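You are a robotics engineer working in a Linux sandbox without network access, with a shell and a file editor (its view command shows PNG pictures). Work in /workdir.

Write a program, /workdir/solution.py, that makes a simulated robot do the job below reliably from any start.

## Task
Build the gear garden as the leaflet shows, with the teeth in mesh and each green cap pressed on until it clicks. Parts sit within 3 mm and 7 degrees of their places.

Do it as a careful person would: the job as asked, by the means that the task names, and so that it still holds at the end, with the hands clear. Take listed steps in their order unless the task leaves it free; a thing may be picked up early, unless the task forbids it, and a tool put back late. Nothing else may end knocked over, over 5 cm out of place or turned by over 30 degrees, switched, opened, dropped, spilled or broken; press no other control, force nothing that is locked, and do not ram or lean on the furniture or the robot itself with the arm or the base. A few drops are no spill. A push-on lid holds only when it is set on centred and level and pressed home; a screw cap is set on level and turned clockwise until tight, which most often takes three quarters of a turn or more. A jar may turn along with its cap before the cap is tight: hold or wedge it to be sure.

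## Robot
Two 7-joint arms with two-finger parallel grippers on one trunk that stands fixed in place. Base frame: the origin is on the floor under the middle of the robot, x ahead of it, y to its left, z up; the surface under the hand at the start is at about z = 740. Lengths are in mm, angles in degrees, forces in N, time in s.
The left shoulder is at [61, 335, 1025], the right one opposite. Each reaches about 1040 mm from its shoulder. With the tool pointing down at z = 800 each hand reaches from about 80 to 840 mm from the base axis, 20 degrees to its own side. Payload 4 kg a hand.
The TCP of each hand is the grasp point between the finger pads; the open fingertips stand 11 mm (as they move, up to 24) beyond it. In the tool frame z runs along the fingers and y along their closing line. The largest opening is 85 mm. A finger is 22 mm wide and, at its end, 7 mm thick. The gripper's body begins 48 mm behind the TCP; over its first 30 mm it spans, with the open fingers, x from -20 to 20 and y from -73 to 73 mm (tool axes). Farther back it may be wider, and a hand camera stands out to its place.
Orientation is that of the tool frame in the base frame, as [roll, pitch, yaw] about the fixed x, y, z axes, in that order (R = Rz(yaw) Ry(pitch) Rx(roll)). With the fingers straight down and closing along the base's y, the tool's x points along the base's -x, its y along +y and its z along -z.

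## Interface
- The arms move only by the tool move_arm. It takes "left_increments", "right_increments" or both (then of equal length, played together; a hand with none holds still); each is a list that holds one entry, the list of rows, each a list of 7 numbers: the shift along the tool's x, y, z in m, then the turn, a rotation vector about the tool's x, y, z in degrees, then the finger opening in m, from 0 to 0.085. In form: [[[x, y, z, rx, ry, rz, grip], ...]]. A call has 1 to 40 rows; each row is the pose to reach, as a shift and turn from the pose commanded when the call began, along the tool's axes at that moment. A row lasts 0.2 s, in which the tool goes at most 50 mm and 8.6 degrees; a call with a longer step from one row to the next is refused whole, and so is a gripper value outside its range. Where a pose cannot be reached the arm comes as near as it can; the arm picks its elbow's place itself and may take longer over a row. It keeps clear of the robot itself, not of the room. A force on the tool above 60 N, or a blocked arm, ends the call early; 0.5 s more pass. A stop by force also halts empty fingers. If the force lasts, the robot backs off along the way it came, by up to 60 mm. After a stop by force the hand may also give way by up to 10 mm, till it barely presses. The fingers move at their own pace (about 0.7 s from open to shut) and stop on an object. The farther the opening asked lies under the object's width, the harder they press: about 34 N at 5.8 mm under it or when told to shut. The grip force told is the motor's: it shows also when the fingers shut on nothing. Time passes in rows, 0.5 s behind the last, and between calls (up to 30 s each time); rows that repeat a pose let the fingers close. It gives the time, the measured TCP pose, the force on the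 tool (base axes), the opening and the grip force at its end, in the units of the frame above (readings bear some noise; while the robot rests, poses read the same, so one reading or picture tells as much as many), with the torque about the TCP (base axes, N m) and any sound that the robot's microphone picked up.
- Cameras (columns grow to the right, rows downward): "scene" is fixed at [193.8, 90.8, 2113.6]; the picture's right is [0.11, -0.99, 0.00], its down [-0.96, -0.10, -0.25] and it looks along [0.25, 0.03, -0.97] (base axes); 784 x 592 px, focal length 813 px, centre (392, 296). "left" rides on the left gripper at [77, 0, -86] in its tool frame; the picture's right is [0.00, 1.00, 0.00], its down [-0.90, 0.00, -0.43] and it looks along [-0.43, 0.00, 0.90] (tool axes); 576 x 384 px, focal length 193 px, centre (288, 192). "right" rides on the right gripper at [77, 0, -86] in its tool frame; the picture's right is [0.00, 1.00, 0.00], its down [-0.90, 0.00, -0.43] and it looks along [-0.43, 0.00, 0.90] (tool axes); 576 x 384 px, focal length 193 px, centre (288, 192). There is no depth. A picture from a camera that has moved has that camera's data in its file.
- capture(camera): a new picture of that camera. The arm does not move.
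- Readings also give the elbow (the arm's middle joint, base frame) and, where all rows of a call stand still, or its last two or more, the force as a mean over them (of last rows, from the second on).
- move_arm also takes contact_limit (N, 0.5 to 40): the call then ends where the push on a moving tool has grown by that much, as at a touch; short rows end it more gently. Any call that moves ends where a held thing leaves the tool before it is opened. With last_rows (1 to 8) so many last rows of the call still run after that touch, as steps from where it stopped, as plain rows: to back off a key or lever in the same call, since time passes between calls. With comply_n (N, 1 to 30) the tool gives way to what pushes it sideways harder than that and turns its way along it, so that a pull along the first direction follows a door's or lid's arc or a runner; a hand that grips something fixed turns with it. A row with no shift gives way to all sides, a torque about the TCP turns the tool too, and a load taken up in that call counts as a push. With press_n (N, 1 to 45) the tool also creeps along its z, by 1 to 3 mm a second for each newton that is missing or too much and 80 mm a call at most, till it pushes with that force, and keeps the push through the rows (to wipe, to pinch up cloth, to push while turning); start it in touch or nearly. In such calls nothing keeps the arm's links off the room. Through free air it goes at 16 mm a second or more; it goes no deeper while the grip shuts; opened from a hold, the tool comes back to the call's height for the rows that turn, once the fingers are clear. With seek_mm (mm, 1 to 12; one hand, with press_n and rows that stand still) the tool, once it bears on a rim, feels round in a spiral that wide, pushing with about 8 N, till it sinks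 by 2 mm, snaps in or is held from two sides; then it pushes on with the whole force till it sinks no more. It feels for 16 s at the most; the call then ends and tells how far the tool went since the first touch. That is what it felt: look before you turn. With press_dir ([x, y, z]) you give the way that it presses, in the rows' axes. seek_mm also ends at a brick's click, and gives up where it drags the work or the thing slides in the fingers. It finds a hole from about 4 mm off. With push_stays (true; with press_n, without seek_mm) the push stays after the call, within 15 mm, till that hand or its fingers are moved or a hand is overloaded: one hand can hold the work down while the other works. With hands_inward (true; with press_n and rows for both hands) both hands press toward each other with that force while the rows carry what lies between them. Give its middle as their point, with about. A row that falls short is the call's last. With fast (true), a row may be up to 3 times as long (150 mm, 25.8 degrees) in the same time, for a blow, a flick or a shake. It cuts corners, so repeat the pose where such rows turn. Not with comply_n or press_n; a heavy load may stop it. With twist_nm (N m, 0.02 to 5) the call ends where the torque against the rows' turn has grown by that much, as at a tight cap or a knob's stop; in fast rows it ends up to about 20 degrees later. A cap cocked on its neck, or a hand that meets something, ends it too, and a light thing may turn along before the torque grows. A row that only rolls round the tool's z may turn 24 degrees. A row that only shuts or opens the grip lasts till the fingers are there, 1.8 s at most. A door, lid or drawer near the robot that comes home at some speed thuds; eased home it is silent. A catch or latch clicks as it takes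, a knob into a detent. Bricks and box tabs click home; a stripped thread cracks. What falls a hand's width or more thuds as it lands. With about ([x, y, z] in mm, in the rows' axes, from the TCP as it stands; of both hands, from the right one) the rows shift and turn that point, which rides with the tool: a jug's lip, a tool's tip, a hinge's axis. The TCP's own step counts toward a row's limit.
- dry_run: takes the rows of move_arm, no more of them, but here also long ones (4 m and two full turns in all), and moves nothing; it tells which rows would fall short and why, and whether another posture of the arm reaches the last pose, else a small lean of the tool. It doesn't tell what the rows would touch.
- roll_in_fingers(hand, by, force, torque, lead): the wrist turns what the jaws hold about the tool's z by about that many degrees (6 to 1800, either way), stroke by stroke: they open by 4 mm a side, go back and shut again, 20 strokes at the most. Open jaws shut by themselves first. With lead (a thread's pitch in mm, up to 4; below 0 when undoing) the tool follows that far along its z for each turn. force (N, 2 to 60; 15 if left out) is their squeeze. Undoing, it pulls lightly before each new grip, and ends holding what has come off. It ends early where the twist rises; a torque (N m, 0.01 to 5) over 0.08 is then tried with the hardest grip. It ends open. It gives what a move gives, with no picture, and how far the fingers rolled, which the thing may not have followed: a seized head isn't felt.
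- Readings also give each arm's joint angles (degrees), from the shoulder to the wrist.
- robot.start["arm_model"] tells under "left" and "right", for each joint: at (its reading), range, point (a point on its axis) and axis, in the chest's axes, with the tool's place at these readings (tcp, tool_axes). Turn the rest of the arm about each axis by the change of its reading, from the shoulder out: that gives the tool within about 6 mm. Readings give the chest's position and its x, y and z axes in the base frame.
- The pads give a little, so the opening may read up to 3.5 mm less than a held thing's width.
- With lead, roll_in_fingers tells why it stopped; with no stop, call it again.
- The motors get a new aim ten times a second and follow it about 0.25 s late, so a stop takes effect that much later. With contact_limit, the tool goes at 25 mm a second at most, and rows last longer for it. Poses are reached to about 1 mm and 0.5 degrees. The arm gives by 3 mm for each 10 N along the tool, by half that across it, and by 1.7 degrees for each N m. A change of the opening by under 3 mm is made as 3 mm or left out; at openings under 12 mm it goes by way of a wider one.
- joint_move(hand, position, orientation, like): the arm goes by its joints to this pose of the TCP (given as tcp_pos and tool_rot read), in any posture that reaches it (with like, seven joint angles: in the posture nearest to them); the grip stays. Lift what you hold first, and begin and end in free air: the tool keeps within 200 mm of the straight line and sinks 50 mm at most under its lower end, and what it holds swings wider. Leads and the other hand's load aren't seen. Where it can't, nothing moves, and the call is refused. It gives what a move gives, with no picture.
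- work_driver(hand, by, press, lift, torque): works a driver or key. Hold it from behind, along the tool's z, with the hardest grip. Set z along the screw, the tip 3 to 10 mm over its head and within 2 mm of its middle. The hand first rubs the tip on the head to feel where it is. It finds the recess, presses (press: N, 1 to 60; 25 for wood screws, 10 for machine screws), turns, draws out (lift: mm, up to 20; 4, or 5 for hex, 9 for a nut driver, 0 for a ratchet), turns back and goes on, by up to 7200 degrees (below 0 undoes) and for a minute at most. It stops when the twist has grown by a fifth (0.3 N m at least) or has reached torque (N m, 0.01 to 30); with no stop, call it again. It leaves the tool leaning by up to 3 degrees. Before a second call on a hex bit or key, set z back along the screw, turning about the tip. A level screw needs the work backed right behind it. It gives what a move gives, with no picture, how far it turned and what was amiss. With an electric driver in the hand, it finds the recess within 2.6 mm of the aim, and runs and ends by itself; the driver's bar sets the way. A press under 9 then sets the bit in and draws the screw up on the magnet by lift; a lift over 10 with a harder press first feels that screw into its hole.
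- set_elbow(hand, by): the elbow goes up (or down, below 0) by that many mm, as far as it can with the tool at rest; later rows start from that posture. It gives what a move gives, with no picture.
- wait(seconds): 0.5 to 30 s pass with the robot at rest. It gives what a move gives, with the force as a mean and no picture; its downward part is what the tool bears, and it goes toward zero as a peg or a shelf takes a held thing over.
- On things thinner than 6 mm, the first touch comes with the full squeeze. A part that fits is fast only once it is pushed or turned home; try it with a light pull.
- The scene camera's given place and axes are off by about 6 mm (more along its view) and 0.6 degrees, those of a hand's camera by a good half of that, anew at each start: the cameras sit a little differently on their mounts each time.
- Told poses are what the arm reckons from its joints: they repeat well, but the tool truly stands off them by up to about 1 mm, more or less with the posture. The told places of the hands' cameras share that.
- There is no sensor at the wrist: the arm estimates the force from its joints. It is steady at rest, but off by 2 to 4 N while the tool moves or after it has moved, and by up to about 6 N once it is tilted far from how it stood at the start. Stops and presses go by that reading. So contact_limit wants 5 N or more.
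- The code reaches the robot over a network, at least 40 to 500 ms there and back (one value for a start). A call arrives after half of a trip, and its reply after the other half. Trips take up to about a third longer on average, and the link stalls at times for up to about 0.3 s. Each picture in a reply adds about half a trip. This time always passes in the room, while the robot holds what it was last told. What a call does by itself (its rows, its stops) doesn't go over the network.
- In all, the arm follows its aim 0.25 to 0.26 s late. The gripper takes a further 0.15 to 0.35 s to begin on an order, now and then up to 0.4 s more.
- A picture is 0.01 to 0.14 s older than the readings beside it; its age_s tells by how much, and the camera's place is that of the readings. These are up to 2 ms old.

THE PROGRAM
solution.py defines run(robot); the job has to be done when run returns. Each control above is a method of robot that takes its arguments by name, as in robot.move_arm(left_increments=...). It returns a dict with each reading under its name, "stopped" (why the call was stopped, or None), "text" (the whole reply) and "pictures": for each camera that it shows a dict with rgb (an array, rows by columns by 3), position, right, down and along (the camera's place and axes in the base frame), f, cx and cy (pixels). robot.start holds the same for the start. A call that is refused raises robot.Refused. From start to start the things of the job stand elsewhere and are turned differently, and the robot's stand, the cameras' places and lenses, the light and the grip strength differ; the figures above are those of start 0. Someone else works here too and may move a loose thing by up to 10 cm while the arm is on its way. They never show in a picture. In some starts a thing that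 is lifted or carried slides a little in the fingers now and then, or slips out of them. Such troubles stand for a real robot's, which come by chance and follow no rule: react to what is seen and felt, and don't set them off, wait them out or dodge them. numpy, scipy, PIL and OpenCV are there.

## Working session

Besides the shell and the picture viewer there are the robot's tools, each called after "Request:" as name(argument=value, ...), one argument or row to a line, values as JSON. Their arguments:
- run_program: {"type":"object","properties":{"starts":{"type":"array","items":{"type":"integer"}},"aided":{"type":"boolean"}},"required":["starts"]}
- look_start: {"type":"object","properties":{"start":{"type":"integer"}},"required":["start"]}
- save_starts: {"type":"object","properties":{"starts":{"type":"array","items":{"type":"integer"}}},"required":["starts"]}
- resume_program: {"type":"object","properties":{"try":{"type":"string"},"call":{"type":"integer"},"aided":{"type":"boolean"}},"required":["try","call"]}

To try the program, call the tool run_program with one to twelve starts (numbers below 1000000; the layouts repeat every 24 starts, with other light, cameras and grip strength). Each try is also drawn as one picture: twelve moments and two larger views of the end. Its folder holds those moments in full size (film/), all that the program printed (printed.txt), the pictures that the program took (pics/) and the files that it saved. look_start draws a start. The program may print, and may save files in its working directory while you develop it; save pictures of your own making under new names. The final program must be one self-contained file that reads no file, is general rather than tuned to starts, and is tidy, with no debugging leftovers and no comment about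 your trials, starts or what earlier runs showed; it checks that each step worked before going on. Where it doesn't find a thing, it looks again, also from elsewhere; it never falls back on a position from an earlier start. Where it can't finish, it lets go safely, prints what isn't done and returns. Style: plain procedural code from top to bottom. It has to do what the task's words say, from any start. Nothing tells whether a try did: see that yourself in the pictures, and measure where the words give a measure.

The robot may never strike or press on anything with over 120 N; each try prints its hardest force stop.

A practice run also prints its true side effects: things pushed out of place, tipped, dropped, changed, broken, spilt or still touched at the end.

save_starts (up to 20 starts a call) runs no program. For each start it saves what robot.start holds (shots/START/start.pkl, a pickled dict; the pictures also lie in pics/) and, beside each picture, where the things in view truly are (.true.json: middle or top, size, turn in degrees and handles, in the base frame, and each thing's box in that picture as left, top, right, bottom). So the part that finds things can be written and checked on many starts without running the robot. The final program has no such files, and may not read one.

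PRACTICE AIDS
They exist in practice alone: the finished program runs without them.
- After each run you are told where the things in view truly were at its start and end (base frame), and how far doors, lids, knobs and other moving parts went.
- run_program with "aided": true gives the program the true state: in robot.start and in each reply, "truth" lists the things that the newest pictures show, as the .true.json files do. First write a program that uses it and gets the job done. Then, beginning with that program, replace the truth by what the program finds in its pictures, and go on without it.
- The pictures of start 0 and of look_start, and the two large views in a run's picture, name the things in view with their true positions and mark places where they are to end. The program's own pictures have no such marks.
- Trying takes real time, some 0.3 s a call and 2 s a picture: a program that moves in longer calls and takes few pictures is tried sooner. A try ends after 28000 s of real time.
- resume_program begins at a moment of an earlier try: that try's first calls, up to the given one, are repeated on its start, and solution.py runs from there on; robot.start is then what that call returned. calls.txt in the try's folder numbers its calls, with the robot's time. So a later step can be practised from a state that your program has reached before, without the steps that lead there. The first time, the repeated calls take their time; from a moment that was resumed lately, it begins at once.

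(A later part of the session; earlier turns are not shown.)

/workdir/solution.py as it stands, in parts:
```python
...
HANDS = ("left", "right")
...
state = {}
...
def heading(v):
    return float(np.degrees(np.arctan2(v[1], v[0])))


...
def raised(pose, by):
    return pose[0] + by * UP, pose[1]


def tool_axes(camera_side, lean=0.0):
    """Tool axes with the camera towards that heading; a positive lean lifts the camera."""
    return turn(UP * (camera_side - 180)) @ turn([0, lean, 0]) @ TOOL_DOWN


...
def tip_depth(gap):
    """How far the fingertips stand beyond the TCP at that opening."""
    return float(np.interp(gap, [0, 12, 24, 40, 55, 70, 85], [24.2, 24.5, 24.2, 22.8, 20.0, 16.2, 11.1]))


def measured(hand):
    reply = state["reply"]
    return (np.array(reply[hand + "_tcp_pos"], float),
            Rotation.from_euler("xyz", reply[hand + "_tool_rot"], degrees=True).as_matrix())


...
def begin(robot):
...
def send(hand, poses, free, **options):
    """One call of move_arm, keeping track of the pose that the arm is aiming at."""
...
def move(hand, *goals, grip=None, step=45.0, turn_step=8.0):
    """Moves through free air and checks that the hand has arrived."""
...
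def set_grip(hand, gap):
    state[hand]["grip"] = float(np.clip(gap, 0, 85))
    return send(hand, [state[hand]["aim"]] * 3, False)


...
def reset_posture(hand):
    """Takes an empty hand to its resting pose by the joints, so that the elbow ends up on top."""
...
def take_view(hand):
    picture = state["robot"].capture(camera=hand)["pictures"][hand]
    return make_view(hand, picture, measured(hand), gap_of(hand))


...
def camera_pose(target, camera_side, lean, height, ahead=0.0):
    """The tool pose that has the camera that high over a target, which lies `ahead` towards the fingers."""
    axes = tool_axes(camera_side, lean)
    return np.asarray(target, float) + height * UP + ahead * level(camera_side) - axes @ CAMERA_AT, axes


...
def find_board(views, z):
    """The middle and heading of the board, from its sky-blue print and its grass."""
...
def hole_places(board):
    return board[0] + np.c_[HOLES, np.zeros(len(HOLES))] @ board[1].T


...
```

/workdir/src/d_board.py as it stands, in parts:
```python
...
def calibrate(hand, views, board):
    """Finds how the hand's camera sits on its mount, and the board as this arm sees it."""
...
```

```bash
cd /workdir && cat dev/truth.py dev/mont.py dev/crop.py dev/t11.py && python dev/truth.py | head -150; cat shots/0/pics/000_scene.true.json | head -c 2500
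```

```text
import json,sys
for s in range(24):
    T={}
    for c in ('scene','left','right'):
        for t in json.load(open(f'shots/{s}/pics/000_{c}.true.json'))['things']:
            T[(t['name'],tuple(t['centre']))]=t
    print('---',s)
    out={}
    for k in sorted(T):
        t=T[k]
        out.setdefault(t['name'],[]).append('%d,%d,%d y%d t%d'%(*t['centre'],t['yaw'],t['tilt']))
    print(' | '.join(n.replace(' gear','').replace('wooden ','').replace('axle cap','cap')+': '+'; '.join(v) for n,v in out.items()))
import sys,cv2,numpy as np
# usage: mont.py out cols scale files...
out,cols,k=sys.argv[1],int(sys.argv[2]),float(sys.argv[3])
ims=[]
for f in sys.argv[4:]:
    im=cv2.imread(f); im=cv2.resize(im,None,fx=k,fy=k,interpolation=cv2.INTER_CUBIC if k>=1 else cv2.INTER_AREA)
    cv2.putText(im,f.split('/')[-1],(5,15),0,.5,(255,0,255),1); ims.append(im)
H=max(i.shape[0] for i in ims);W=max(i.shape[1] for i in ims)
ims=[cv2.copyMakeBorder(i,0,H-i.shape[0],0,W-i.shape[1],0) for i in ims]
while len(ims)%cols: ims.append(ims[0]*0)
cv2.imwrite(out,np.vstack([np.hstack(ims[i:i+cols]) for i in range(0,len(ims),cols)]))
import sys,cv2
a=sys.argv
im=cv2.imread(a[1]); x0,y0,x1,y1,k=map(int,a[2:7])
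cv2.imwrite(a[7] if len(a)>7 else 'dev/crop.png',cv2.resize(im[y0:y1,x0:x1],None,fx=k,fy=k,interpolation=cv2.INTER_CUBIC))
from common import *
ims=[]
for s in datasets():
    t=time.time(); d=prepared(s); print(s,[(state[h]['mount'],state[h]['board'][0],round(heading(state[h]['board'][1][:,0]),2)) for h in HANDS],round(time.time()-t,1))
    y=state['board'][0][1]
    P=grid_points((370,y-450),(800,y-100),752,1.)[::-1,::-1]; best=np.full(P.shape[:2],1e9); im=np.zeros(P.shape,np.float32)
    for v in d['survey']:
        c=np.where(in_sight(v,P),np.linalg.norm(P-v['at'],axis=-1),1e9); m=c<best; best[m]=c[m]; im[m]=sample(smooth(v),project(v,P))[m]
    L=np.log(cv2.GaussianBlur(im,(0,0),.8)+4); f=(L[...,0]-L[...,1])-.6*(L[...,1]-L[...,2])
    ims.append(np.vstack([im,np.dstack([100+1200*f]*3)]))
save(ims,4)
--- 0
cap: 690,-59,757 y-36 t0; 713,37,757 y-146 t0; 750,53,757 y-85 t0 | blue: 464,420,756 y54 t18 | daisy disc: 763,-95,765 y-90 t0 | orange: 366,160,752 y-141 t0 | pink: 773,232,761 y-117 t0 | purple: 763,398,761 y103 t0 | red: 631,475,770 y-90 t0 | axle: 415,-84,748 y11 t99; 441,-70,748 y175 t99; 485,-193,774 y83 t0; 525,-5,774 y16 t0; 628,-105,757 y54 t100; 704,-128,774 y-110 t0 | yellow: 638,364,761 y35 t0
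--- 1
cap: 610,-193,757 y61 t0; 747,96,757 y-80 t0; 773,220,757 y-10 t0 | blue: 412,429,748 y-1 t0 | daisy disc: 763,-95,765 y-90 t0 | orange: 404,332,752 y18 t0 | pink: 738,380,761 y-168 t0 | purple: 776,464,761 y7 t0 | red: 631,475,770 y-90 t0 | axle: 449,-81,765 y-161 t0; 459,-136,765 y-134 t0; 488,-67,774 y-13 t0; 666,-260,748 y46 t100; 749,51,774 y144 t0; 770,-189,774 y-28 t0 | yellow: 515,391,761 y-157 t0
--- 2
cap: 702,-80,757 y-46 t0; 748,97,757 y-11 t0; 753,-147,757 y-124 t0 | blue: 549,442,757 y153 t0 | daisy disc: 763,-95,765 y-90 t0 | orange: 395,235,752 y-24 t0 | pink: 631,380,761 y-5 t0 | purple: 756,446,761 y94 t0 | red: 645,493,770 y83 t0 | axle: 445,-80,765 y-164 t0; 453,-121,765 y1 t0; 487,-17,774 y179 t0; 492,-103,774 y178 t0; 510,-182,763 y-31 t65; 697,-121,774 y-27 t0 | yellow: 750,267,761 y54 t0
--- 3
cap: 618,-153,757 y85 t0; 754,-11,757 y-171 t0; 766,-209,750 y4 t88 | blue: 775,362,757 y-35 t0 | daisy disc: 763,-95,765 y-90 t0 | orange: 449,267,757 y-108 t13 | pink: 640,439,761 y6 t0 | purple: 731,516,761 y34 t0 | red: 474,481,770 y-103 t0 | axle: 423,-93,765 y25 t0; 434,-161,765 y148 t0; 450,-19,765 y-77 t0; 523,-52,781 y-90 t0; 580,-252,748 y17 t100; 711,-191,774 y-159 t0 | yellow: 752,138,761 y-93 t0
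--- 4
cap: 480,-193,757 y-97 t0; 649,-176,757 y-155 t0; 656,-79,757 y-51 t0 | blue: 509,473,757 y-8 t0 | daisy disc: 763,-95,765 y-90 t0 | orange: 561,359,761 y95 t0 | pink: 755,337,761 y152 t0 | purple: 771,495,761 y-82 t0 | red: 631,475,770 y-90 t0 | axle: 472,-72,774 y149 t0; 522,-3,763 y108 t64; 579,-244,748 y-167 t99; 702,-112,774 y-5 t0; 709,244,774 y77 t0; 763,25,774 y151 t0 | yellow: 755,109,761 y61 t0
--- 5
cap: 628,-74,757 y-1 t0; 651,-153,757 y21 t0; 746,-170,757 y61 t0 | blue: 414,394,748 y-101 t0 | daisy disc: 763,-95,765 y-90 t0 | orange: 457,272,758 y-21 t17 | pink: 765,316,761 y-42 t0 | purple: 730,538,759 y-156 t12 | red: 547,505,770 y-117 t0 | axle: 448,-6,765 y70 t0; 457,-159,765 y86 t0; 471,-65,774 y-32 t0; 523,-97,781 y-90 t0; 670,-256,748 y9 t100; 741,45,774 y102 t0 | yellow: 716,409,761 y164 t0
--- 6
cap: 640,-56,757 y128 t0; 692,-155,757 y46 t0; 734,102,757 y-86 t0 | blue: 416,462,748 y57 t0 | daisy disc: 763,-95,765 y-90 t0 | orange: 453,310,757 y150 t15 | pink: 631,380,761 y-5 t0 | purple: 750,505,761 y171 t0 | red: 596,482,770 y-79 t0 | axle: 428,-68,765 y131 t0; 484,-145,774 y163 t0; 495,-78,774 y11 t0; 624,-154,774 y153 t0; 669,-9,774 y-51 t0; 736,45,774 y-46 t0 | yellow: 741,359,761 y142 t0
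--- 7
cap: 473,-15,757 y-85 t0; 615,-210,750 y6 t88; 689,-107,757 y19 t0 | blue: 452,457,754 y-97 t12 | daisy disc: 763,-95,765 y-90 t0 | orange: 375,345,752 y178 t0 | pink: 570,422,761 y-13 t0 | purple: 766,491,761 y149 t0 | red: 763,342,770 y-48 t0 | axle: 430,-6,765 y94 t0; 431,-161,765 y-30 t0; 483,-98,774 y54 t0; 523,-52,781 y-90 t0; 551,-14,774 y-66 t0; 742,-5,774 y-122 t0 | yellow: 715,157,761 y-91 t0
--- 8
cap: 491,-6,757 y-153 t0; 628,-12,757 y-77 t0; 749,-154,757 y124 t0 | blue: 452,396,754 y-7 t12 | daisy disc: 763,-95,765 y-90 t0 | orange: 424,209,752 y56 t0 | pink: 431,505,752 y127 t0 | purple: 765,524,761 y-153 t0 | red: 629,491,770 y176 t0 | axle: 436,-177,765 y-91 t0; 450,-48,765 y74 t0; 523,-97,781 y-90 t0; 547,-181,774 y51 t0; 621,-97,774 y176 t0; 754,145,774 y-13 t0 | yellow: 764,374,761 y-32 t0
--- 9
cap: 621,-40,757 y-36 t0; 725,215,757 y37 t0; 778,-84,757 y-35 t0 | blue: 623,483,757 y143 t0 | daisy disc: 763,5,765 y-90 t0 | orange: 453,349,757 y-67 t15 | pink: 769,314,761 y123 t0 | purple: 691,607,761 y-168 t0 | red: 497,605,770 y106 t0 | axle: 446,43,765 y-58 t0; 454,27,753 y160 t116; 519,87,774 y-77 t0; 628,82,757 y-104 t100; 650,73,774 y103 t0; 755,59,774 y134 t0 | yellow: 756,466,761 y156 t0
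--- 10
cap: 457,-237,750 y90 t90; 730,-6,757 y-21 t0; 766,-204,757 y170 t0 | blue: 533,342,757 y68 t0 | daisy disc: 763,-145,765 y-90 t0 | orange: 411,127,752 y35 t0 | pink: 626,307,761 y-86 t0 | purple: 772,382,761 y110 t0 | red: 631,425,770 y-90 t0 | axle: 425,-93,765 y-60 t0; 426,-134,765 y-115 t0; 565,-231,763 y-163 t65; 606,-136,774 y-117 t0; 703,-254,765 y147 t0; 739,-66,774 y37 t0 | yellow: 758,162,761 y92 t0
--- 11
cap: 617,-138,757 y93 t0; 726,-38,757 y0 t0; 743,46,757 y85 t0 | blue: 708,383,757 y102 t0 | daisy disc: 763,-95,765 y-90 t0 | orange: 419,294,752 y-126 t0 | pink: 380,391,752 y-136 t0 | purple: 729,475,761 y-22 t0 | red: 626,458,770 y177 t0 | axle: 403,-18,748 y108 t99; 479,-100,774 y-78 t0; 609,-176,774 y48 t0; 689,-118,774 y-5 t0; 712,-194,774 y-73 t0; 744,145,774 y170 t0 | yellow: 599,373,761 y-108 t0
--- 12
cap: 488,-5,757 y-92 t0; 760,-29,757 y-110 t0; 776,138,757 y-41 t0 | blue: 521,497,757 y-30 t0 | daisy disc: 763,-95,765 y-90 t0 | orange: 454,376,758 y88 t15 | pink: 352,495,752 y176 t0 | purple: 726,491,761 y162 t0 | red: 631,475,770 y-90 t0 | axle: 409,-102,748 y-93 t100; 523,-52,781 y-90 t0; 686,-94,774 y166 t0; 686,-28,774 y-111 t0; 703,-250,748 y47 t100; 774,-182,774 y143 t0 | yellow: 759,376,761 y43 t0
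--- 13
cap: 686,-92,757 y-58 t0; 686,36,757 y-135 t0; 705,-15,757 y-115 t0 | blue: 455,542,754 y158 t13 | daisy disc: 763,-45,765 y-90 t0 | orange: 450,302,757 y-110 t14 | pink: 751,348,761 y-43 t0 | purple: 669,441,761 y93 t0 | red: 631,525,770 y-90 t0 | axle: 426,-22,765 y123 t0; 445,34,765 y42 t0; 456,-74,765 y86 t0; 534,43,757 y7 t100; 635,-1,774 y-105 t0; 746,20,774 y-23 t0 | yellow: 735,246,761 y166 t0
--- 14
cap: 631,-84,757 y36 t0; 715,-132,757 y147 t0; 737,-188,757 y156 t0 | blue: 698,360,757 y104 t0 | daisy disc: 763,-95,765 y-90 t0 | orange: 455,261,758 y128 t16 | pink: 756,187,761 y-155 t0 | purple: 762,507,761 y-97 t0 | red: 658,505,770 y-79 t0 | axle: 426,-43,765 y-112 t0; 444,-202,765 y-101 t0; 445,-167,765 y-174 t0; 459,-17,754 y56 t118; 608,-200,765 y-163 t0; 728,6,774 y-45 t0 | yellow: 587,368,761 y175 t0
--- 15
cap: 621,-175,757 y105 t0; 693,-101,757 y-117 t0; 779,178,757 y42 t0 | blue: 441,468,752 y-20 t10 | daisy disc: 763,-95,765 y-90 t0 | orange: 423,199,752 y-135 t0 | pink: 609,381,761 y133 t0 | purple: 750,511,761 y-102 t0 | red: 631,475,770 y-90 t0 | axle: 449,-53,765 y33 t0; 458,-167,765 y-155 t0; 523,-97,781 y-90 t0; 613,-79,774 y6 t0; 622,-28,774 y39 t0; 661,-188,774 y139 t0 | yellow: 708,399,761 y15 t0
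--- 16
cap: 646,-154,757 y-133 t0; 704,73,757 y102 t0; 753,224,757 y41 t0 | blue: 632,367,757 y-124 t0 | daisy disc: 763,-95,765 y-90 t0 | orange: 433,181,752 y-92 t0 | pink: 769,163,761 y-85 t0 | purple: 736,333,761 y164 t0 | red: 612,475,770 y-170 t0 | axle: 446,-43,765 y9 t0; 480,-90,774 y178 t0; 636,-4,774 y2 t0; 713,17,774 y114 t0; 746,-261,748 y-136 t100; 771,-157,774 y-12 t0 | yellow: 456,466,758 y-103 t17
--- 17
cap: 358,-137,748 y23 t0; 710,42,757 y-79 t0; 730,163,757 y30 t0 | blue: 756,289,757 y-48 t0 | daisy disc: 763,-95,765 y-90 t0 | orange: 527,365,761 y-149 t0 | pink: 623,412,761 y-92 t0 | purple: 494,447,761 y-90 t0 | red: 607,509,770 y88 t0 | axle: 456,-109,765 y13 t0; 495,-24,774 y25 t0; 525,-259,748 y10 t100; 600,-250,748 y177 t100; 629,-108,757 y91 t100; 758,79,774 y-140 t0 | yellow: 729,380,761 y-73 t0
--- 18
cap: 541,-210,750 y-33 t90; 701,-209,748 y-128 t0; 702,-58,757 y158 t0 | blue: 409,467,748 y170 t0 | daisy disc: 763,-95,765 y-90 t0 | orange: 457,370,758 y174 t17 | pink: 631,380,761 y-5 t0 | purple: 763,532,760 y109 t14 | red: 606,492,770 y-130 t0 | axle: 443,-109,765 y71 t0; 474,-35,774 y-19 t0; 624,-154,774 y-58 t0; 730,51,774 y121 t0; 739,130,774 y102 t0; 777,-1,774 y-46 t0 | yellow: 752,438,761 y-15 t0
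--- 19
cap: 456,-241,750 y-82 t88; 647,-196,757 y-48 t0; 700,-108,757 y139 t0 | blue: 448,392,753 y11 t11 | daisy disc: 763,-145,765 y-90 t0 | orange: 395,290,752 y-44 t0 | pink: 747,215,761 y-43 t0 | purple: 732,465,761 y-125 t0 | red: 580,308,770 y93 t0 | axle: 426,-56,765 y-103 t0; 444,-140,748 y-179 t100; 465,-145,754 y-70 t118; 583,-54,763 y-177 t66; 743,-82,774 y0 t0; 774,17,774 y-21 t0 | yellow: 671,324,761 y13 t0
--- 20
cap: 674,-222,757 y1 t0; 721,32,757 y9 t0; 770,-43,757 y148 t0 | blue: 642,361,757 y-87 t0 | daisy disc: 763,-145,765 y-90 t0 | orange: 492,316,761 y-47 t0 | pink: 748,164,761 y124 t0 | purple: 766,455,761 y97 t0 | red: 627,452,770 y-15 t0 | axle: 438,-105,765 y-15 t0; 443,-241,765 y36 t0; 488,-191,774 y108 t0; 523,-102,781 y-90 t0; 715,-217,774 y29 t0; 721,-55,774 y16 t0 | yellow: 482,420,761 y-102 t0
--- 21
cap: 654,-50,757 y90 t0; 690,-107,757 y-62 t0; 740,5,757 y58 t0 | blue: 451,408,754 y-106 t12 | daisy disc: 763,-95,765 y-90 t0 | orange: 420,316,752 y-59 t0 | pink: 631,380,761 y-5 t0 | purple: 727,507,761 y-102 t0 | red: 631,475,770 y-90 t0 | axle: 409,-74,748 y-135 t100; 452,-18,765 y-38 t0; 527,-21,774 y29 t0; 686,-254,748 y3 t100; 718,141,774 y-112 t0; 739,76,774 y-41 t0 | yellow: 747,291,761 y-139 t0
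--- 22
cap: 572,-191,757 y-171 t0; 753,162,757 y-37 t0; 768,99,757 y143 t0 | blue: 738,228,757 y-67 t0 | daisy disc: 763,-95,765 y-90 t0 | orange: 484,378,761 y164 t0 | pink: 428,465,752 y-146 t0 | purple: 714,414,761 y-90 t0 | red: 704,524,770 y-123 t0 | axle: 419,-95,748 y-95 t100; 459,-22,765 y-99 t0; 601,-140,774 y139 t0; 703,1,774 y6 t0; 716,-194,774 y-35 t0; 770,-200,765 y52 t0 | yellow: 763,328,761 y68 t0
--- 23
cap: 388,-4,748 y-16 t0; 692,-31,757 y21 t0; 767,165,757 y-62 t0 | blue: 401,397,748 y-69 t0 | daisy disc: 763,-95,765 y-90 t0 | orange: 456,224,758 y6 t17 | pink: 775,300,761 y-68 t0 | purple: 740,538,759 y118 t12 | red: 602,484,770 y149 t0 | axle: 426,-97,765 y128 t0; 453,-198,765 y64 t0; 523,-97,781 y-90 t0; 540,-203,765 y-2 t0; 545,-15,774 y102 t0; 605,-184,774 y-62 t0 | yellow: 707,419,761 y-98 t0
{"time_s": 0.0, "things": [{"name": "wooden axle", "centre": [415.0, -84.0, 748.0], "size": [20.0, 20.0, 50.0], "yaw": 11.0, "tilt": 99, "foot_top_z": [731.0, 766.0], "box": [491, 383, 521, 395]}, {"name": "red gear", "centre": [631.0, 475.0, 770.0], "size": [68.0, 68.0, 42.0], "yaw": -90.0, "tilt": 0, "foot_top_z": [749.0, 791.0], "box": [179, 214, 219, 252]}, {"name": "wooden axle", "centre": [441.0, -70.0, 748.0], "size": [20.0, 20.0, 50.0], "yaw": 175.0, "tilt": 99, "foot_top_z": [731.0, 766.0], "box": [484, 366, 514, 378]}, {"name": "yellow gear", "centre": [638.0, 364.0, 761.0], "size": [48.0, 48.0, 24.0], "yaw": 35.0, "tilt": 0, "foot_top_z": [749.0, 773.0], "box": [248, 222, 276, 249]}, {"name": "wooden axle", "centre": [525.0, -5.0, 774.0], "size": [20.0, 20.0, 50.0], "yaw": 16.0, "tilt": 0, "foot_top_z": [749.0, 799.0], "box": [460, 311, 471, 324]}, {"name": "blue gear", "centre": [464.0, 420.0, 756.0], "size": [58.0, 56.0, 16.0], "yaw": 54.0, "tilt":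 18, "foot_top_z": [736.0, 776.0], "box": [197, 311, 233, 345]}, {"name": "wooden axle", "centre": [704.0, -128.0, 774.0], "size": [20.0, 20.0, 50.0], "yaw": -110.0, "tilt": 0, "foot_top_z": [749.0, 799.0], "box": [537, 218, 549, 232]}, {"name": "orange gear", "centre": [366.0, 160.0, 752.0], "size": [48.0, 48.0, 24.0], "yaw": -141.0, "tilt": 0, "foot_top_z": [740.0, 764.0], "box": [345, 387, 374, 416]}, {"name": "wooden axle", "centre": [485.0, -193.0, 774.0], "size": [20.0, 20.0, 50.0], "yaw": 83.0, "tilt": 0, "foot_top_z": [749.0, 799.0], "box": [568, 346, 581, 358]}, {"name": "purple gear", "centre": [763.0, 398.0, 761.0], "size": [68.0, 68.0, 24.0], "yaw": 103.0, "tilt": 0, "foot_top_z": [749.0, 773.0], "box": [234, 150, 273, 187]}, {"name": "wooden axle", "centre": [628.0, -105.0, 757.0], "size": [20.0, 20.0, 50.0], "yaw": 54.0, "tilt": 100, "foot_top_z": [742.0, 773.0], "box": [522, 254, 534, 281]}, {"name": "pink gear", "centre": [773.0, 232.0, 761.0], "size": [58.0, 56.0, 24.0], "yaw": -117.0, "tilt": 0, "foot_top_z": [749.0, 773.0], "box": [329, 157, 362, 188]}, {"name": "daisy disc", "centre": [763.0, -95.0, 765.0], "size": [44.0, 44.0, 8.0], "yaw": -90.0, "tilt": 0, "foot_top_z": [761.0, 769.0], "box": [514, 181, 540, 206]}, {"name": "axle cap", "centre": [713.0, 37.0, 757.0], "size": [20.0, 20.0, 17.0], "yaw": -146.0, "tilt": 0, "foot_top_z": [749.0, 766.0], "box": [444, 208, 456, 221]}, {"name": "axle cap", "centre": [690.0, -59.0, 757.0], "size": [20.0, 20.0, 17.0], "yaw": -36.0, "tilt
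```

View /workdir/start0/pics/000_scene.png

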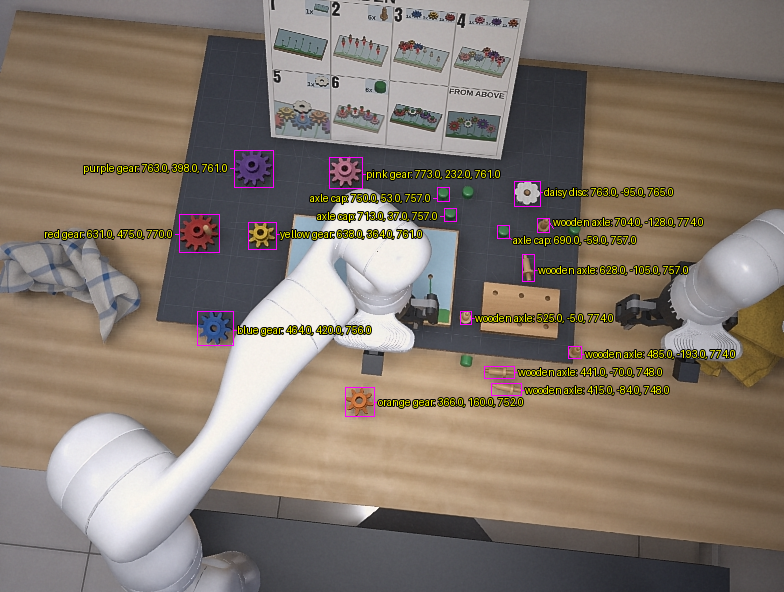

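```bash
cd /workdir && cat > dev/e5.py <<'EOF'

import pickle
def run(robot):
    LOG=open('log.txt','w')
    def log(*a): print(*a,file=LOG,flush=True)
    np.set_printoptions(precision=2,suppress=True,linewidth=220)
    begin(robot); out=[]
    def shot(h,key):
        v=take_view(h); out.append(dict(key=key,hand=h,pic=dict(rgb=v['rgb'],f=v['f'],cx=288.,cy=192.),tool=v['tool'],gap=v['gap'])); return v
    def rep(tag):
        r=state['reply']; log(tag,np.array(r['left_tcp_pos']),np.array(r['left_tool_rot']),'F',np.array(r['left_force']),'gap',r['left_finger_gap'],r['left_gripper_force'],r['stopped'],[l for l in r['text'].split('\n') if not l.startswith(('left','right','chest','truth','time'))][:4])
    for h in HANDS: reset_posture(h)
    h='left'
    move(h,camera_pose([620,120,740],0,15,400)); board=find_board(shot(h,'over'),771.)
    holes=hole_places(board); sh=state[h]['shoulder']; mid=holes[1:5].mean(0); az=heading(mid-sh); views=[]
    for side,lean,height in ((0,10,190),(65,0,150),(125,0,150),(60,25,150),(0,-15,150),(-60,25,150),(-65,0,150),(-125,0,150)):
        p=camera_pose(mid,az+side,lean,height,ahead=height*np.tan(np.radians(18-lean)))
        move(h,p); views.append(shot(h,'cal'))
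    board=calibrate(h,views,board); holes=hole_places(board); log(board,state[h]['mount'])
    dz=board[0][2]-771
    R=tool_axes(0)
    def pick(p,tipz,width,side=0,squeeze=0):
        R=tool_axes(side); g=np.array([p[0],p[1],tipz+dz+tip_depth(width)])
        move(h,raised(state[h]['aim'],max(0,900-state[h]['aim'][0][2])),(np.array([*g[:2],900]),R),(g+[0,0,50],R),grip=width+20); shot(h,'above')
        move(h,(g,R)); shot(h,'around'); set_grip(h,squeeze); rep('gripped'); shot(h,'gripped')
        move(h,(g+[0,0,20],R),(np.array([*g[:2],900]),R)); rep('lifted'); shot(h,'lifted')
    def down(p,z0,z1,side=0,**kw):
        R=tool_axes(side)
        move(h,(np.array([p[0],p[1],900]),R),(np.array([p[0],p[1],z0+dz]),R)); rep('over'); shot(h,'over hole')
        send(h,[(np.array([p[0],p[1],z+dz]),R) for z in np.arange(z0-2,z1-.1,-2)],False,**kw); rep('down'); shot(h,'down')
    def leave(gap):
        set_grip(h,gap); rep('open'); shot(h,'open'); move(h,raised(state[h]['aim'],60)); shot(h,'left')
    def press(n,rows=8,**kw):
        send(h,[state[h]['aim']]*rows,False,press_n=n,**kw); rep('press %s %s'%(n,kw))
    # axle 1 -> hole 1
    pick([669,-9],749+21,12); down(holes[1],771+45.5+4,771+45.5-18,contact_limit=10); press(20); leave(30)
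    pick([736,45],749+21,12); down(holes[0]+[1.5,0,0],771+45.5+4,771+45.5-18,contact_limit=10); press(15,seek_mm=3); press(30); leave(30)
    # yellow gear on hole 1
    pick([741,359],749+13.5,24); down(holes[1],807+13.5+24.3+3,775+13.5+24.3-3,contact_limit=8); press(8); leave(40)
    # cap
    pick([640,-56],749+4,20); down(holes[1],807+4+24.3+3,799+4+24.3-3,contact_limit=10)
    for n in (10,15,20,25,30,35,40,45): press(n,5)
    leave(35)
    out.append(dict(mount=state[h]['mount'],board=board,start={k:v for k,v in robot.start.items() if k not in('pictures',)}))
    pickle.dump(out,open('shots.pkl','wb'))
EOF
cat src/*.py dev/e5.py > solution.py
```

```text
(no output)
```

Request:
run_program(
  starts=[6],
)

```text
start 6: the program crashed; ended at 74 s after 41 calls; force stops 0; side effects: none; picture: runs/009_start6/film.png
truly, at the start (base frame, mm): wooden axle middle [495.0, -78.0, 774.0], turned 11.0 degrees; red gear middle [596.0, 482.0, 770.0], turned -79.0 degrees; wooden axle middle [428.0, -68.0, 765.0], turned 131.0 degrees; yellow gear middle [741.0, 359.0, 761.0], turned 142.0 degrees; wooden axle middle [484.0, -145.0, 774.0], turned 163.0 degrees; blue gear middle [416.0, 462.0, 748.0], turned 57.0 degrees; wooden axle middle [736.0, 45.0, 774.0], turned -46.0 degrees; orange gear middle [453.0, 310.0, 757.0], turned 150.0 degrees; wooden axle middle [669.0, -9.0, 774.0], turned -51.0 degrees; purple gear middle [750.0, 505.0, 761.0], turned 171.0 degrees; wooden axle middle [624.0, -154.0, 774.0], turned 153.0 degrees; pink gear middle [631.0, 380.0, 761.0], turned -5.0 degrees; daisy disc middle [763.0, -95.0, 765.0], turned -90.0 degrees; axle cap middle [734.0, 102.0, 757.0], turned -86.0 degrees; axle cap middle [692.0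, -155.0, 757.0], turned 46.0 degrees; axle cap middle [640.0, -56.0, 757.0], turned 128.0 degrees
truly, at the end (base frame, mm): wooden axle middle [495.0, -78.0, 774.0], turned 11.0 degrees; red gear middle [596.0, 482.0, 770.0], turned -79.0 degrees; wooden axle middle [428.0, -68.0, 765.0], turned 131.0 degrees; yellow gear middle [741.0, 359.0, 761.0], turned 142.0 degrees; wooden axle middle [484.0, -145.0, 774.0], turned 163.0 degrees; blue gear middle [416.0, 462.0, 748.0], turned 57.0 degrees; wooden axle middle [736.0, 45.0, 774.0], turned -46.0 degrees; orange gear middle [453.0, 310.0, 757.0], turned 150.0 degrees; wooden axle middle [624.0, 236.0, 783.0], turned -49.0 degrees; purple gear middle [750.0, 505.0, 761.0], turned 171.0 degrees; wooden axle middle [624.0, -154.0, 774.0], turned 153.0 degrees; pink gear middle [631.0, 380.0, 761.0], turned -5.0 degrees; daisy disc middle [763.0, -95.0, 765.0], turned -90.0 degrees; axle cap middle [734.0, 102.0, 757.0], turned -86.0 degrees; axle cap middle [692.0, -155.0, 757.0], turned 46.0 degrees; axle cap middle [640.0, -56.0, 757.0], turned 128.0 degrees
Traceback (most recent call last):
  File "solution.py", line 475, in run
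    pick([736,45],749+21,12); down(holes[0]+[1.5,0,0],771+45.5+4,771+45.5-18,contact_limit=10); press(15,seek_mm=3); press(30); leave(30)
    ~~~~^^^^^^^^^^^^^^^^^^^^
  File "solution.py", line 462, in pick
    move(h,raised(state[h]['aim'],max(0,900-state[h]['aim'][0][2])),(np.array([*g[:2],900]),R),(g+[0,0,50],R),grip=width+20); shot(h,'above')
    ~~~~^^^^^^^^^^^^^^^^^^^^^^^^^^^^^^^^^^^^^^^^^^^^^^^^^^^^^^^^^^^^^^^^^^^^^^^^^^^^^^^^^^^^^^^^^^^^^^^^^^^^^^^^^^^^^^^^^^^^
  File "solution.py", line 218, in move
    raise Trouble("the %s hand fell short of its goal" % hand)
<run_path>.Trouble: the left hand fell short of its goal
```

```bash
cd /workdir && cat runs/009_start6/log.txt; ls runs/009_start6 runs/009_start6/pics; tail -20 runs/009_start6/calls.txt | cut -c1-200
```

```text
(array([594.44, 164.89, 770.82]), array([[ 1., -0.,  0.],
       [ 0.,  1.,  0.],
       [ 0.,  0.,  1.]])) [ 0.57  3.67  0.42  0.01  0.41 -0.  ]
gripped [669.1  -9.2 794.6] [-179.7    0.1    0.1] F [ 1.1 -0.6  1.9] gap 11.6 27.1 None []
lifted [668.8  -9.6 901.1] [-179.9   -0.2    0.1] F [ 0.1 -0.2  1.4] gap 11.6 26.8 None []
over [623.7 235.6 820.6] [-179.9   -0.2    0.1] F [ 1.  -0.1  1.6] gap 11.6 26.8 None []
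down [623.5 234.8 803.6] [-179.9   -0.2    0.1] F [-2.7  1.   9.8] gap 11.6 27.0 None []
press 20 {} [625.  234.7 798.7] [180.   -0.2   0. ] F [-3.   1.  18.5] gap 11.6 26.8 None []
open [625.4 234.8 798.5] [180.   -0.2   0. ] F [-0.4 -0.4  1.2] gap 30.4 0.1 None []
runs/009_start6:
calls.txt
film
film.png
log.txt
pics
printed.txt
solution.py

runs/009_start6/pics:
000_left.json
000_left.png
000_right.json
000_right.png
000_scene.json
000_scene.png
006_left.json
006_left.png
009_left.json
009_left.png
011_left.json
011_left.png
014_left.json
014_left.png
016_left.json
016_left.png
019_left.json
019_left.png
021_left.json
021_left.png
024_left.json
024_left.png
026_left.json
026_left.png
029_left.json
029_left.png
031_left.json
031_left.png
033_left.json
033_left.png
036_left.json
036_left.png
038_left.json
038_left.png
041_left.json
041_left.png
044_left.json
044_left.png
048_left.json
048_left.png
22 47.9 s capture
23 49.5 s move_arm
24 49.7 s capture
25 51.7 s move_arm
26 51.9 s capture
27 53.8 s move_arm
28 54.1 s capture
29 56.9 s move_arm
30 57.2 s capture
31 60.3 s move_arm
32 60.6 s capture
33 63.1 s move_arm
34 65.3 s move_arm
35 65.5 s capture
36 67.1 s move_arm
37 68.2 s move_arm
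38 68.5 s capture
39 71.3 s move_arm
40 72.5 s move_arm
41 73.6 s move_arm
```

```bash
cd /workdir && rm -f dev/m.png && python dev/mont.py dev/m.png 3 1 runs/009_start6/pics/0{26,29,31,33,36,38,41,44,48}_left.png
```

```text
(no output)
```

View /workdir/dev/m.png

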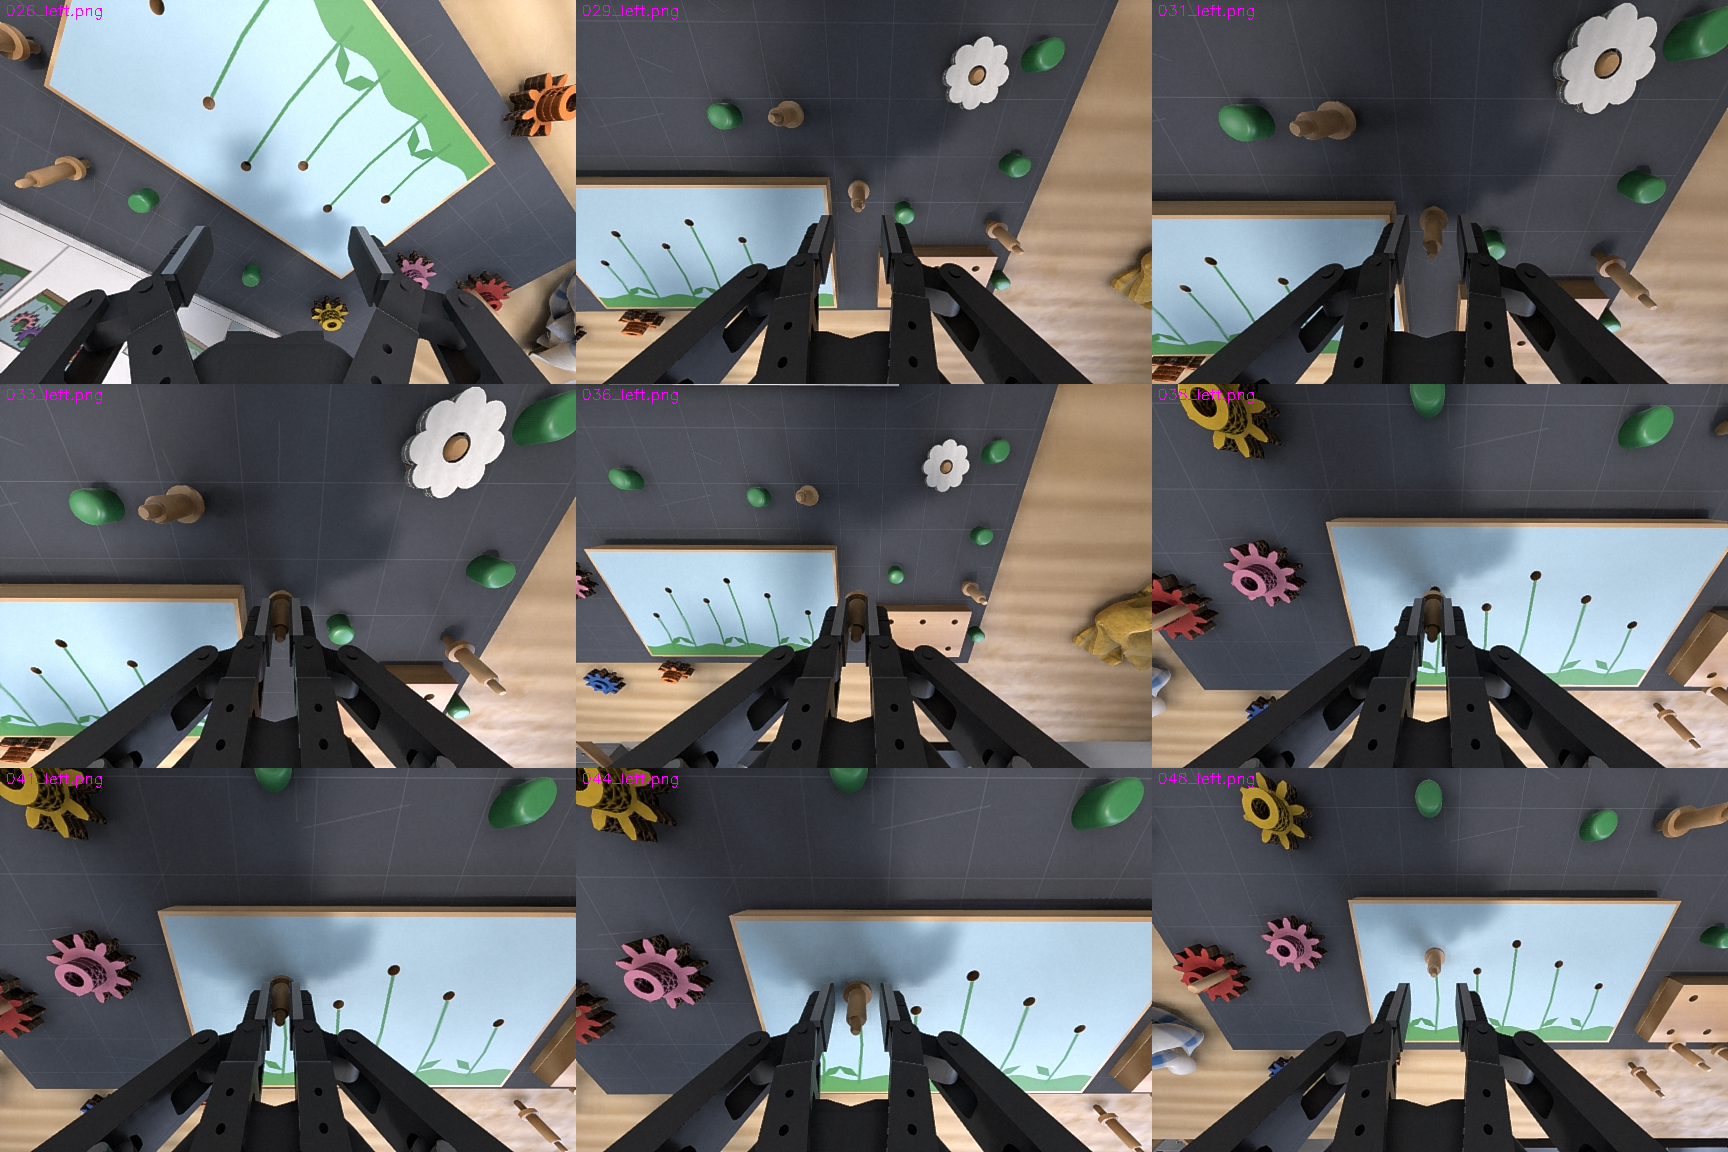

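```bash
cd /workdir && python - <<'EOF'
s=open('dev/e5.py').read()
a=s.index("    # axle 1 -> hole 1"); b=s.index("    out.append(dict(mount")
new='''    try:
        pick([495,-78],749+21,12)
        for off in ([0,2.2,0],[0,1.5,0],[0,1.0,0],[2.2,0,0],[1.5,0,0],[1.0,0,0],[-1.0,0,0],[-1.5,0,0]):
            log('offset',off); down(holes[1]+off,771+45.5+4,771+45.5-18,contact_limit=6,high=830)
        down(holes[1]+[2.5,0,0],771+45.5+4,771+45.5-18,contact_limit=6,high=830); press(12,seek_mm=4); press(30); leave(30)
        pick([428,-68],740+21,12); down(holes[0],771+45.5+4,771+45.5-18,contact_limit=6); leave(30)
        pick([631,380],749+13.5,24)
        for off in ([0,2.2,0],[0,1.5,0],[0,1.0,0],[2.2,0,0],[1.5,0,0],[1.0,0,0],[-1.0,0,0],[-1.5,0,0],[0,0,0]):
            log('offset',off); down(holes[1]+off,807+13.5+24.3+3,775+13.5+24.3-3,contact_limit=6,high=855)
        press(8); leave(40)
        pick([640,-56],749+4,20)
        for off in ([0,2.2,0],[0,1.5,0],[2.2,0,0],[1.5,0,0],[0,0,0]):
            log('offset',off); down(holes[1]+off,807+4+24.3+3,799+4+24.3-3,contact_limit=6,high=845)
        for n in (10,15,20,25,30,35,40,45): press(n,5)
        leave(35)
    except Exception as e: print(repr(e))
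'''
s=s[:a]+new+s[b:]
s=s.replace("max(0,900-","max(0,860-").replace("[*g[:2],900]","[*g[:2],860]").replace("def down(p,z0,z1,side=0,**kw)","def down(p,z0,z1,side=0,high=860,**kw)")
s=s.replace("move(h,(np.array([p[0],p[1],900]),R),","move(h,raised(state[h]['aim'],max(1,high-state[h]['aim'][0][2]))); move(h,(np.array([p[0],p[1],high]),R),")
s=s.replace("rep('over'); shot(h,'over hole')","log('   xy off',measured(h)[0][:2]-p[:2])")
open('dev/e5.py','w').write(s)
EOF
cat src/*.py dev/e5.py > solution.py
```

```text
(no output)
```

Request:
run_program(
  starts=[6],
)

```text
start 6: the program ran to its end; ended at 224 s after 149 calls; force stops 0; side effects: gears pink broken; gears cap2 is still touched; gears pink is still touched; gears pink does not stay where it was left; picture: runs/010_start6/film.png
truly, at the start (base frame, mm): wooden axle middle [495.0, -78.0, 774.0], turned 11.0 degrees; red gear middle [596.0, 482.0, 770.0], turned -79.0 degrees; wooden axle middle [428.0, -68.0, 765.0], turned 131.0 degrees; yellow gear middle [741.0, 359.0, 761.0], turned 142.0 degrees; wooden axle middle [484.0, -145.0, 774.0], turned 163.0 degrees; blue gear middle [416.0, 462.0, 748.0], turned 57.0 degrees; wooden axle middle [736.0, 45.0, 774.0], turned -46.0 degrees; orange gear middle [453.0, 310.0, 757.0], turned 150.0 degrees; wooden axle middle [669.0, -9.0, 774.0], turned -51.0 degrees; purple gear middle [750.0, 505.0, 761.0], turned 171.0 degrees; wooden axle middle [624.0, -154.0, 774.0], turned 153.0 degrees; pink gear middle [631.0, 380.0, 761.0], turned -5.0 degrees; daisy disc middle [763.0, -95.0, 765.0], turned -90.0 degrees; axle cap middle [734.0, 102.0, 757.0], turned -86.0 degrees; axle cap middle [692.0, -155.0, 757.0], turned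 46.0 degrees; axle cap middle [640.0, -56.0, 757.0], turned 128.0 degrees
truly, at the end (base frame, mm): wooden axle middle [623.0, 243.0, 786.0], turned 19.0 degrees; red gear middle [596.0, 482.0, 770.0], turned -79.0 degrees; wooden axle middle [585.0, 268.0, 783.0], turned 135.0 degrees; wooden axle middle [484.0, -145.0, 774.0], turned 163.0 degrees; wooden axle middle [736.0, 45.0, 774.0], turned -46.0 degrees; orange gear middle [453.0, 310.0, 757.0], turned 150.0 degrees; wooden axle middle [669.0, -9.0, 774.0], turned -51.0 degrees; purple gear middle [750.0, 505.0, 761.0], turned 171.0 degrees; wooden axle middle [624.0, -154.0, 774.0], turned 153.0 degrees; pink gear middle [623.0, 252.0, 804.0], turned -5.0 degrees; daisy disc middle [763.0, -95.0, 765.0], turned -90.0 degrees; axle cap middle [734.0, 102.0, 757.0], turned -86.0 degrees; axle cap middle [692.0, -155.0, 757.0], turned 46.0 degrees; axle cap middle [625.0, 237.0, 823.0], turned 124.0 degrees; axle cap middle [777.0, -147.0, 757.0], turned -148.0 degrees; axle cap middle [540.0, -187.0, 757.0], turned 99.0 degrees
Trouble('the left hand fell short of its goal')
```

```bash
cd /workdir && cat runs/010_start6/log.txt | cut -c1-330
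```

```text
(array([594.38, 164.92, 770.79]), array([[ 1., -0.,  0.],
       [ 0.,  1.,  0.],
       [ 0.,  0.,  1.]])) [ 0.66  3.84  0.46 -0.04  0.34  0.03]
gripped [495.  -77.9 794. ] [180.    0.2   0. ] F [ 0.6 -0.8  1.8] gap 11.6 27.2 None []
lifted [495.6 -78.  860.2] [180.    0.1   0. ] F [ 0.2 -0.3  1.6] gap 11.6 26.5 None []
offset [0, 2.2, 0]
   xy off [0.02 0.26]
down [623.  237.4 815.9] [-179.8   -0.3    0.1] F [ 1.1 -0.1  1.2] gap 11.6 27.0 stopped in row 6 (left hand): the force on the tool changed by as much as was asked; the commanded pose now lies on the row's line, as far along as the tool got ["stopped in row 6 (left hand): the force on the tool changed by as much as was asked; t
offset [0, 1.5, 0]
   xy off [ 0.32 -0.34]
down [623.2 236.2 816. ] [-179.8    0.1    0.1] F [-0.4 -0.6  1.6] gap 11.6 26.8 stopped in row 6 (left hand): the force on the tool changed by as much as was asked; the commanded pose now lies on the row's line, as far along as the tool got ["stopped in row 6 (left hand): the force on the tool changed by as much as was asked; t
offset [0, 1.0, 0]
   xy off [ 0.12 -0.24]
down [624.2 235.4 802.8] [179.9   0.    0.1] F [ 0.6 -1.9  1.8] gap 11.6 26.6 stopped in row 11 (left hand): the force on the tool changed by as much as was asked; the commanded pose now lies on the row's line, as far along as the tool got ["stopped in row 11 (left hand): the force on the tool changed by as much as was asked; th
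offset [2.2, 0, 0]
   xy off [0.42 0.06]
down [626.  234.6 815.7] [-180.     0.     0.1] F [1.4 0.2 1.2] gap 11.6 26.9 stopped in row 6 (left hand): the force on the tool changed by as much as was asked; the commanded pose now lies on the row's line, as far along as the tool got ["stopped in row 6 (left hand): the force on the tool changed by as much as was asked; the 
offset [1.5, 0, 0]
   xy off [0.42 0.06]
down [624.  235.  802.9] [180.   -0.1   0.1] F [ 0.1 -0.1  1.8] gap 11.6 26.9 stopped in row 11 (left hand): the force on the tool changed by as much as was asked; the commanded pose now lies on the row's line, as far along as the tool got ["stopped in row 11 (left hand): the force on the tool changed by as much as was asked; th
offset [1.0, 0, 0]
   xy off [-0.58 -0.54]
down [623.8 235.4 802.9] [180.   -0.1   0.1] F [-0.7  0.1  2.3] gap 11.6 26.7 stopped in row 11 (left hand): the force on the tool changed by as much as was asked; the commanded pose now lies on the row's line, as far along as the tool got ["stopped in row 11 (left hand): the force on the tool changed by as much as was asked; th
offset [-1.0, 0, 0]
   xy off [-0.38 -0.74]
down [622.2 235.4 816. ] [180.    0.2  -0.3] F [-0.1 -0.6  2.5] gap 11.6 26.5 stopped in row 5 (left hand): the force on the tool changed by as much as was asked; the commanded pose now lies on the row's line, as far along as the tool got ["stopped in row 5 (left hand): the force on the tool changed by as much as was asked; the 
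offset [-1.5, 0, 0]
   xy off [-0.08 -0.84]
down [621.8 235.4 815.9] [-180.    -0.1    0.2] F [ 0.2 -1.1  2.4] gap 11.6 26.8 stopped in row 6 (left hand): the force on the tool changed by as much as was asked; the commanded pose now lies on the row's line, as far along as the tool got ["stopped in row 6 (left hand): the force on the tool changed by as much as was asked; t
   xy off [ 0.22 -0.14]
down [626.4 234.9 815.9] [180.    0.1  -0.2] F [0.8 0.2 1.2] gap 11.6 26.9 stopped in row 6 (left hand): the force on the tool changed by as much as was asked; the commanded pose now lies on the row's line, as far along as the tool got ["stopped in row 6 (left hand): the force on the tool changed by as much as was asked; the com
press 12 {'seek_mm': 4} [622.9 236.3 801.7] [179.1  -0.2   0.1] F [ 1.9 -0.3  1.6] gap 11.6 26.5 stopped in row 8 (left hand): it sank and bears again, or is held from two sides; the commanded pose is now the measured one ['the left tool went since the first touch: [-3.5, 1.3, -14.1]', 'stopped in row 8 (left hand): it sank and 
press 30 {} [624.2 236.  798.6] [179.4  -0.6   0.1] F [-8.4  1.5 30.2] gap 11.6 26.6 None []
open [624.7 236.1 798.6] [179.4  -0.6   0.1] F [ 1.2 -0.6  0.6] gap 30.4 0.0 None []
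gripped [427.8 -68.3 785.3] [-179.8    0.2   -0.3] F [ 0.1 -0.4  1.3] gap 11.6 27.0 None []
lifted [428.1 -67.6 860. ] [-179.9    0.1    0.2] F [ 0.8 -0.3  2.9] gap 11.6 27.0 None []
   xy off [0.6  0.14]
down [584.9 267.9 806.4] [179.9  -0.1   0. ] F [ 0.  -0.5  2.6] gap 11.6 26.7 stopped in row 9 (left hand): the force on the tool changed by as much as was asked; the commanded pose now lies on the row's line, as far along as the tool got ["stopped in row 9 (left hand): the force on the tool changed by as much as was asked; the 
open [585.1 267.9 806.5] [179.9  -0.1   0. ] F [ 0.3 -0.3  2.2] gap 30.4 0.0 None []
gripped [630.7 379.8 787. ] [-179.9    0.1    0. ] F [ 0.6 -0.2  2.3] gap 18.9 27.1 None ['heard: crack']
lifted [631.2 379.9 860.6] [-180.     0.1    0. ] F [ 1.6 -0.1  1.3] gap 18.9 26.7 None []
offset [0, 2.2, 0]
   xy off [-0.28 -0.14]
down [623.3 236.8 838.3] [-179.9    0.1    0. ] F [0.2 0.2 1.6] gap 18.9 26.5 stopped in row 8 (left hand): the force on the tool changed by as much as was asked; the commanded pose now lies on the row's line, as far along as the tool got ["stopped in row 8 (left hand): the force on the tool changed by as much as was asked; the 
offset [0, 1.5, 0]
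   xy off [ 0.12 -0.24]
down [623.8 236.  838.1] [-179.9   -0.4    0. ] F [-0.1 -0.9  1.2] gap 18.9 26.7 stopped in row 8 (left hand): the force on the tool changed by as much as was asked; the commanded pose now lies on the row's line, as far along as the tool got ["stopped in row 8 (left hand): the force on the tool changed by as much as was asked; t
offset [0, 1.0, 0]
   xy off [0.02 0.16]
down [623.6 235.7 837.7] [-179.9    0.2    0. ] F [-0.5 -0.9  1.9] gap 18.9 26.9 stopped in row 8 (left hand): the force on the tool changed by as much as was asked; the commanded pose now lies on the row's line, as far along as the tool got ["stopped in row 8 (left hand): the force on the tool changed by as much as was asked; t
offset [2.2, 0, 0]
   xy off [0.42 0.76]
down [625.9 235.1 838.1] [179.6   0.2   0. ] F [ 0.5 -0.9  2.5] gap 18.9 27.1 stopped in row 9 (left hand): the force on the tool changed by as much as was asked; the commanded pose now lies on the row's line, as far along as the tool got ["stopped in row 9 (left hand): the force on the tool changed by as much as was asked; the 
offset [1.5, 0, 0]
   xy off [-0.18  0.06]
down [625.3 234.8 834.9] [-180.    0.    0.] F [-0.4 -0.4  0.1] gap 20.4 27.0 stopped in row 10 (left hand): the force on the tool changed by as much as was asked; the commanded pose now lies on the row's line, as far along as the tool got ["stopped in row 10 (left hand): the force on the tool changed by as much as was asked; th
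offset [1.0, 0, 0]
   xy off [-0.28 -0.24]
down [624.4 234.9 834.8] [-179.9    0.     0. ] F [ 1.6 -0.7  1. ] gap 20.4 27.0 stopped in row 11 (left hand): the force on the tool changed by as much as was asked; the commanded pose now lies on the row's line, as far along as the tool got ["stopped in row 11 (left hand): the force on the tool changed by as much as was asked;
offset [-1.0, 0, 0]
   xy off [-0.18 -0.04]
down [622.2 234.9 835.6] [180.   0.   0.] F [2.1 0.6 1.4] gap 20.4 26.2 stopped in row 9 (left hand): the force on the tool changed by as much as was asked; the commanded pose now lies on the row's line, as far along as the tool got ["stopped in row 9 (left hand): the force on the tool changed by as much as was asked; the comman
offset [-1.5, 0, 0]
   xy off [-0.08  0.06]
down [622.5 234.9 836.3] [-179.9    0.     0. ] F [ 1.1 -0.1  3.4] gap 20.4 26.7 stopped in row 9 (left hand): the force on the tool changed by as much as was asked; the commanded pose now lies on the row's line, as far along as the tool got ["stopped in row 9 (left hand): the force on the tool changed by as much as was asked; t
offset [0, 0, 0]
   xy off [ 0.12 -0.44]
down [623.7 234.9 834.1] [180.   0.   0.] F [0.6 0.4 3.2] gap 20.4 26.7 stopped in row 9 (left hand): the force on the tool changed by as much as was asked; the commanded pose now lies on the row's line, as far along as the tool got ["stopped in row 9 (left hand): the force on the tool changed by as much as was asked; the comman
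press 8 {} [623.6 234.8 833.9] [-180.    -0.2    0. ] F [0.3 0.5 6.8] gap 20.4 26.6 None []
open [623.6 234.8 834. ] [180.   0.   0.] F [-0.5  0.2  2.5] gap 40.8 0.1 None []
gripped [639.7 -56.  777.8] [179.8  -0.1   0. ] F [ 0.3 -0.9  1.4] gap 20.1 26.7 None []
lifted [639.7 -55.8 860.6] [179.8  -0.1   0. ] F [ 0.7 -0.2  0.3] gap 20.1 26.9 None []
offset [0, 2.2, 0]
```

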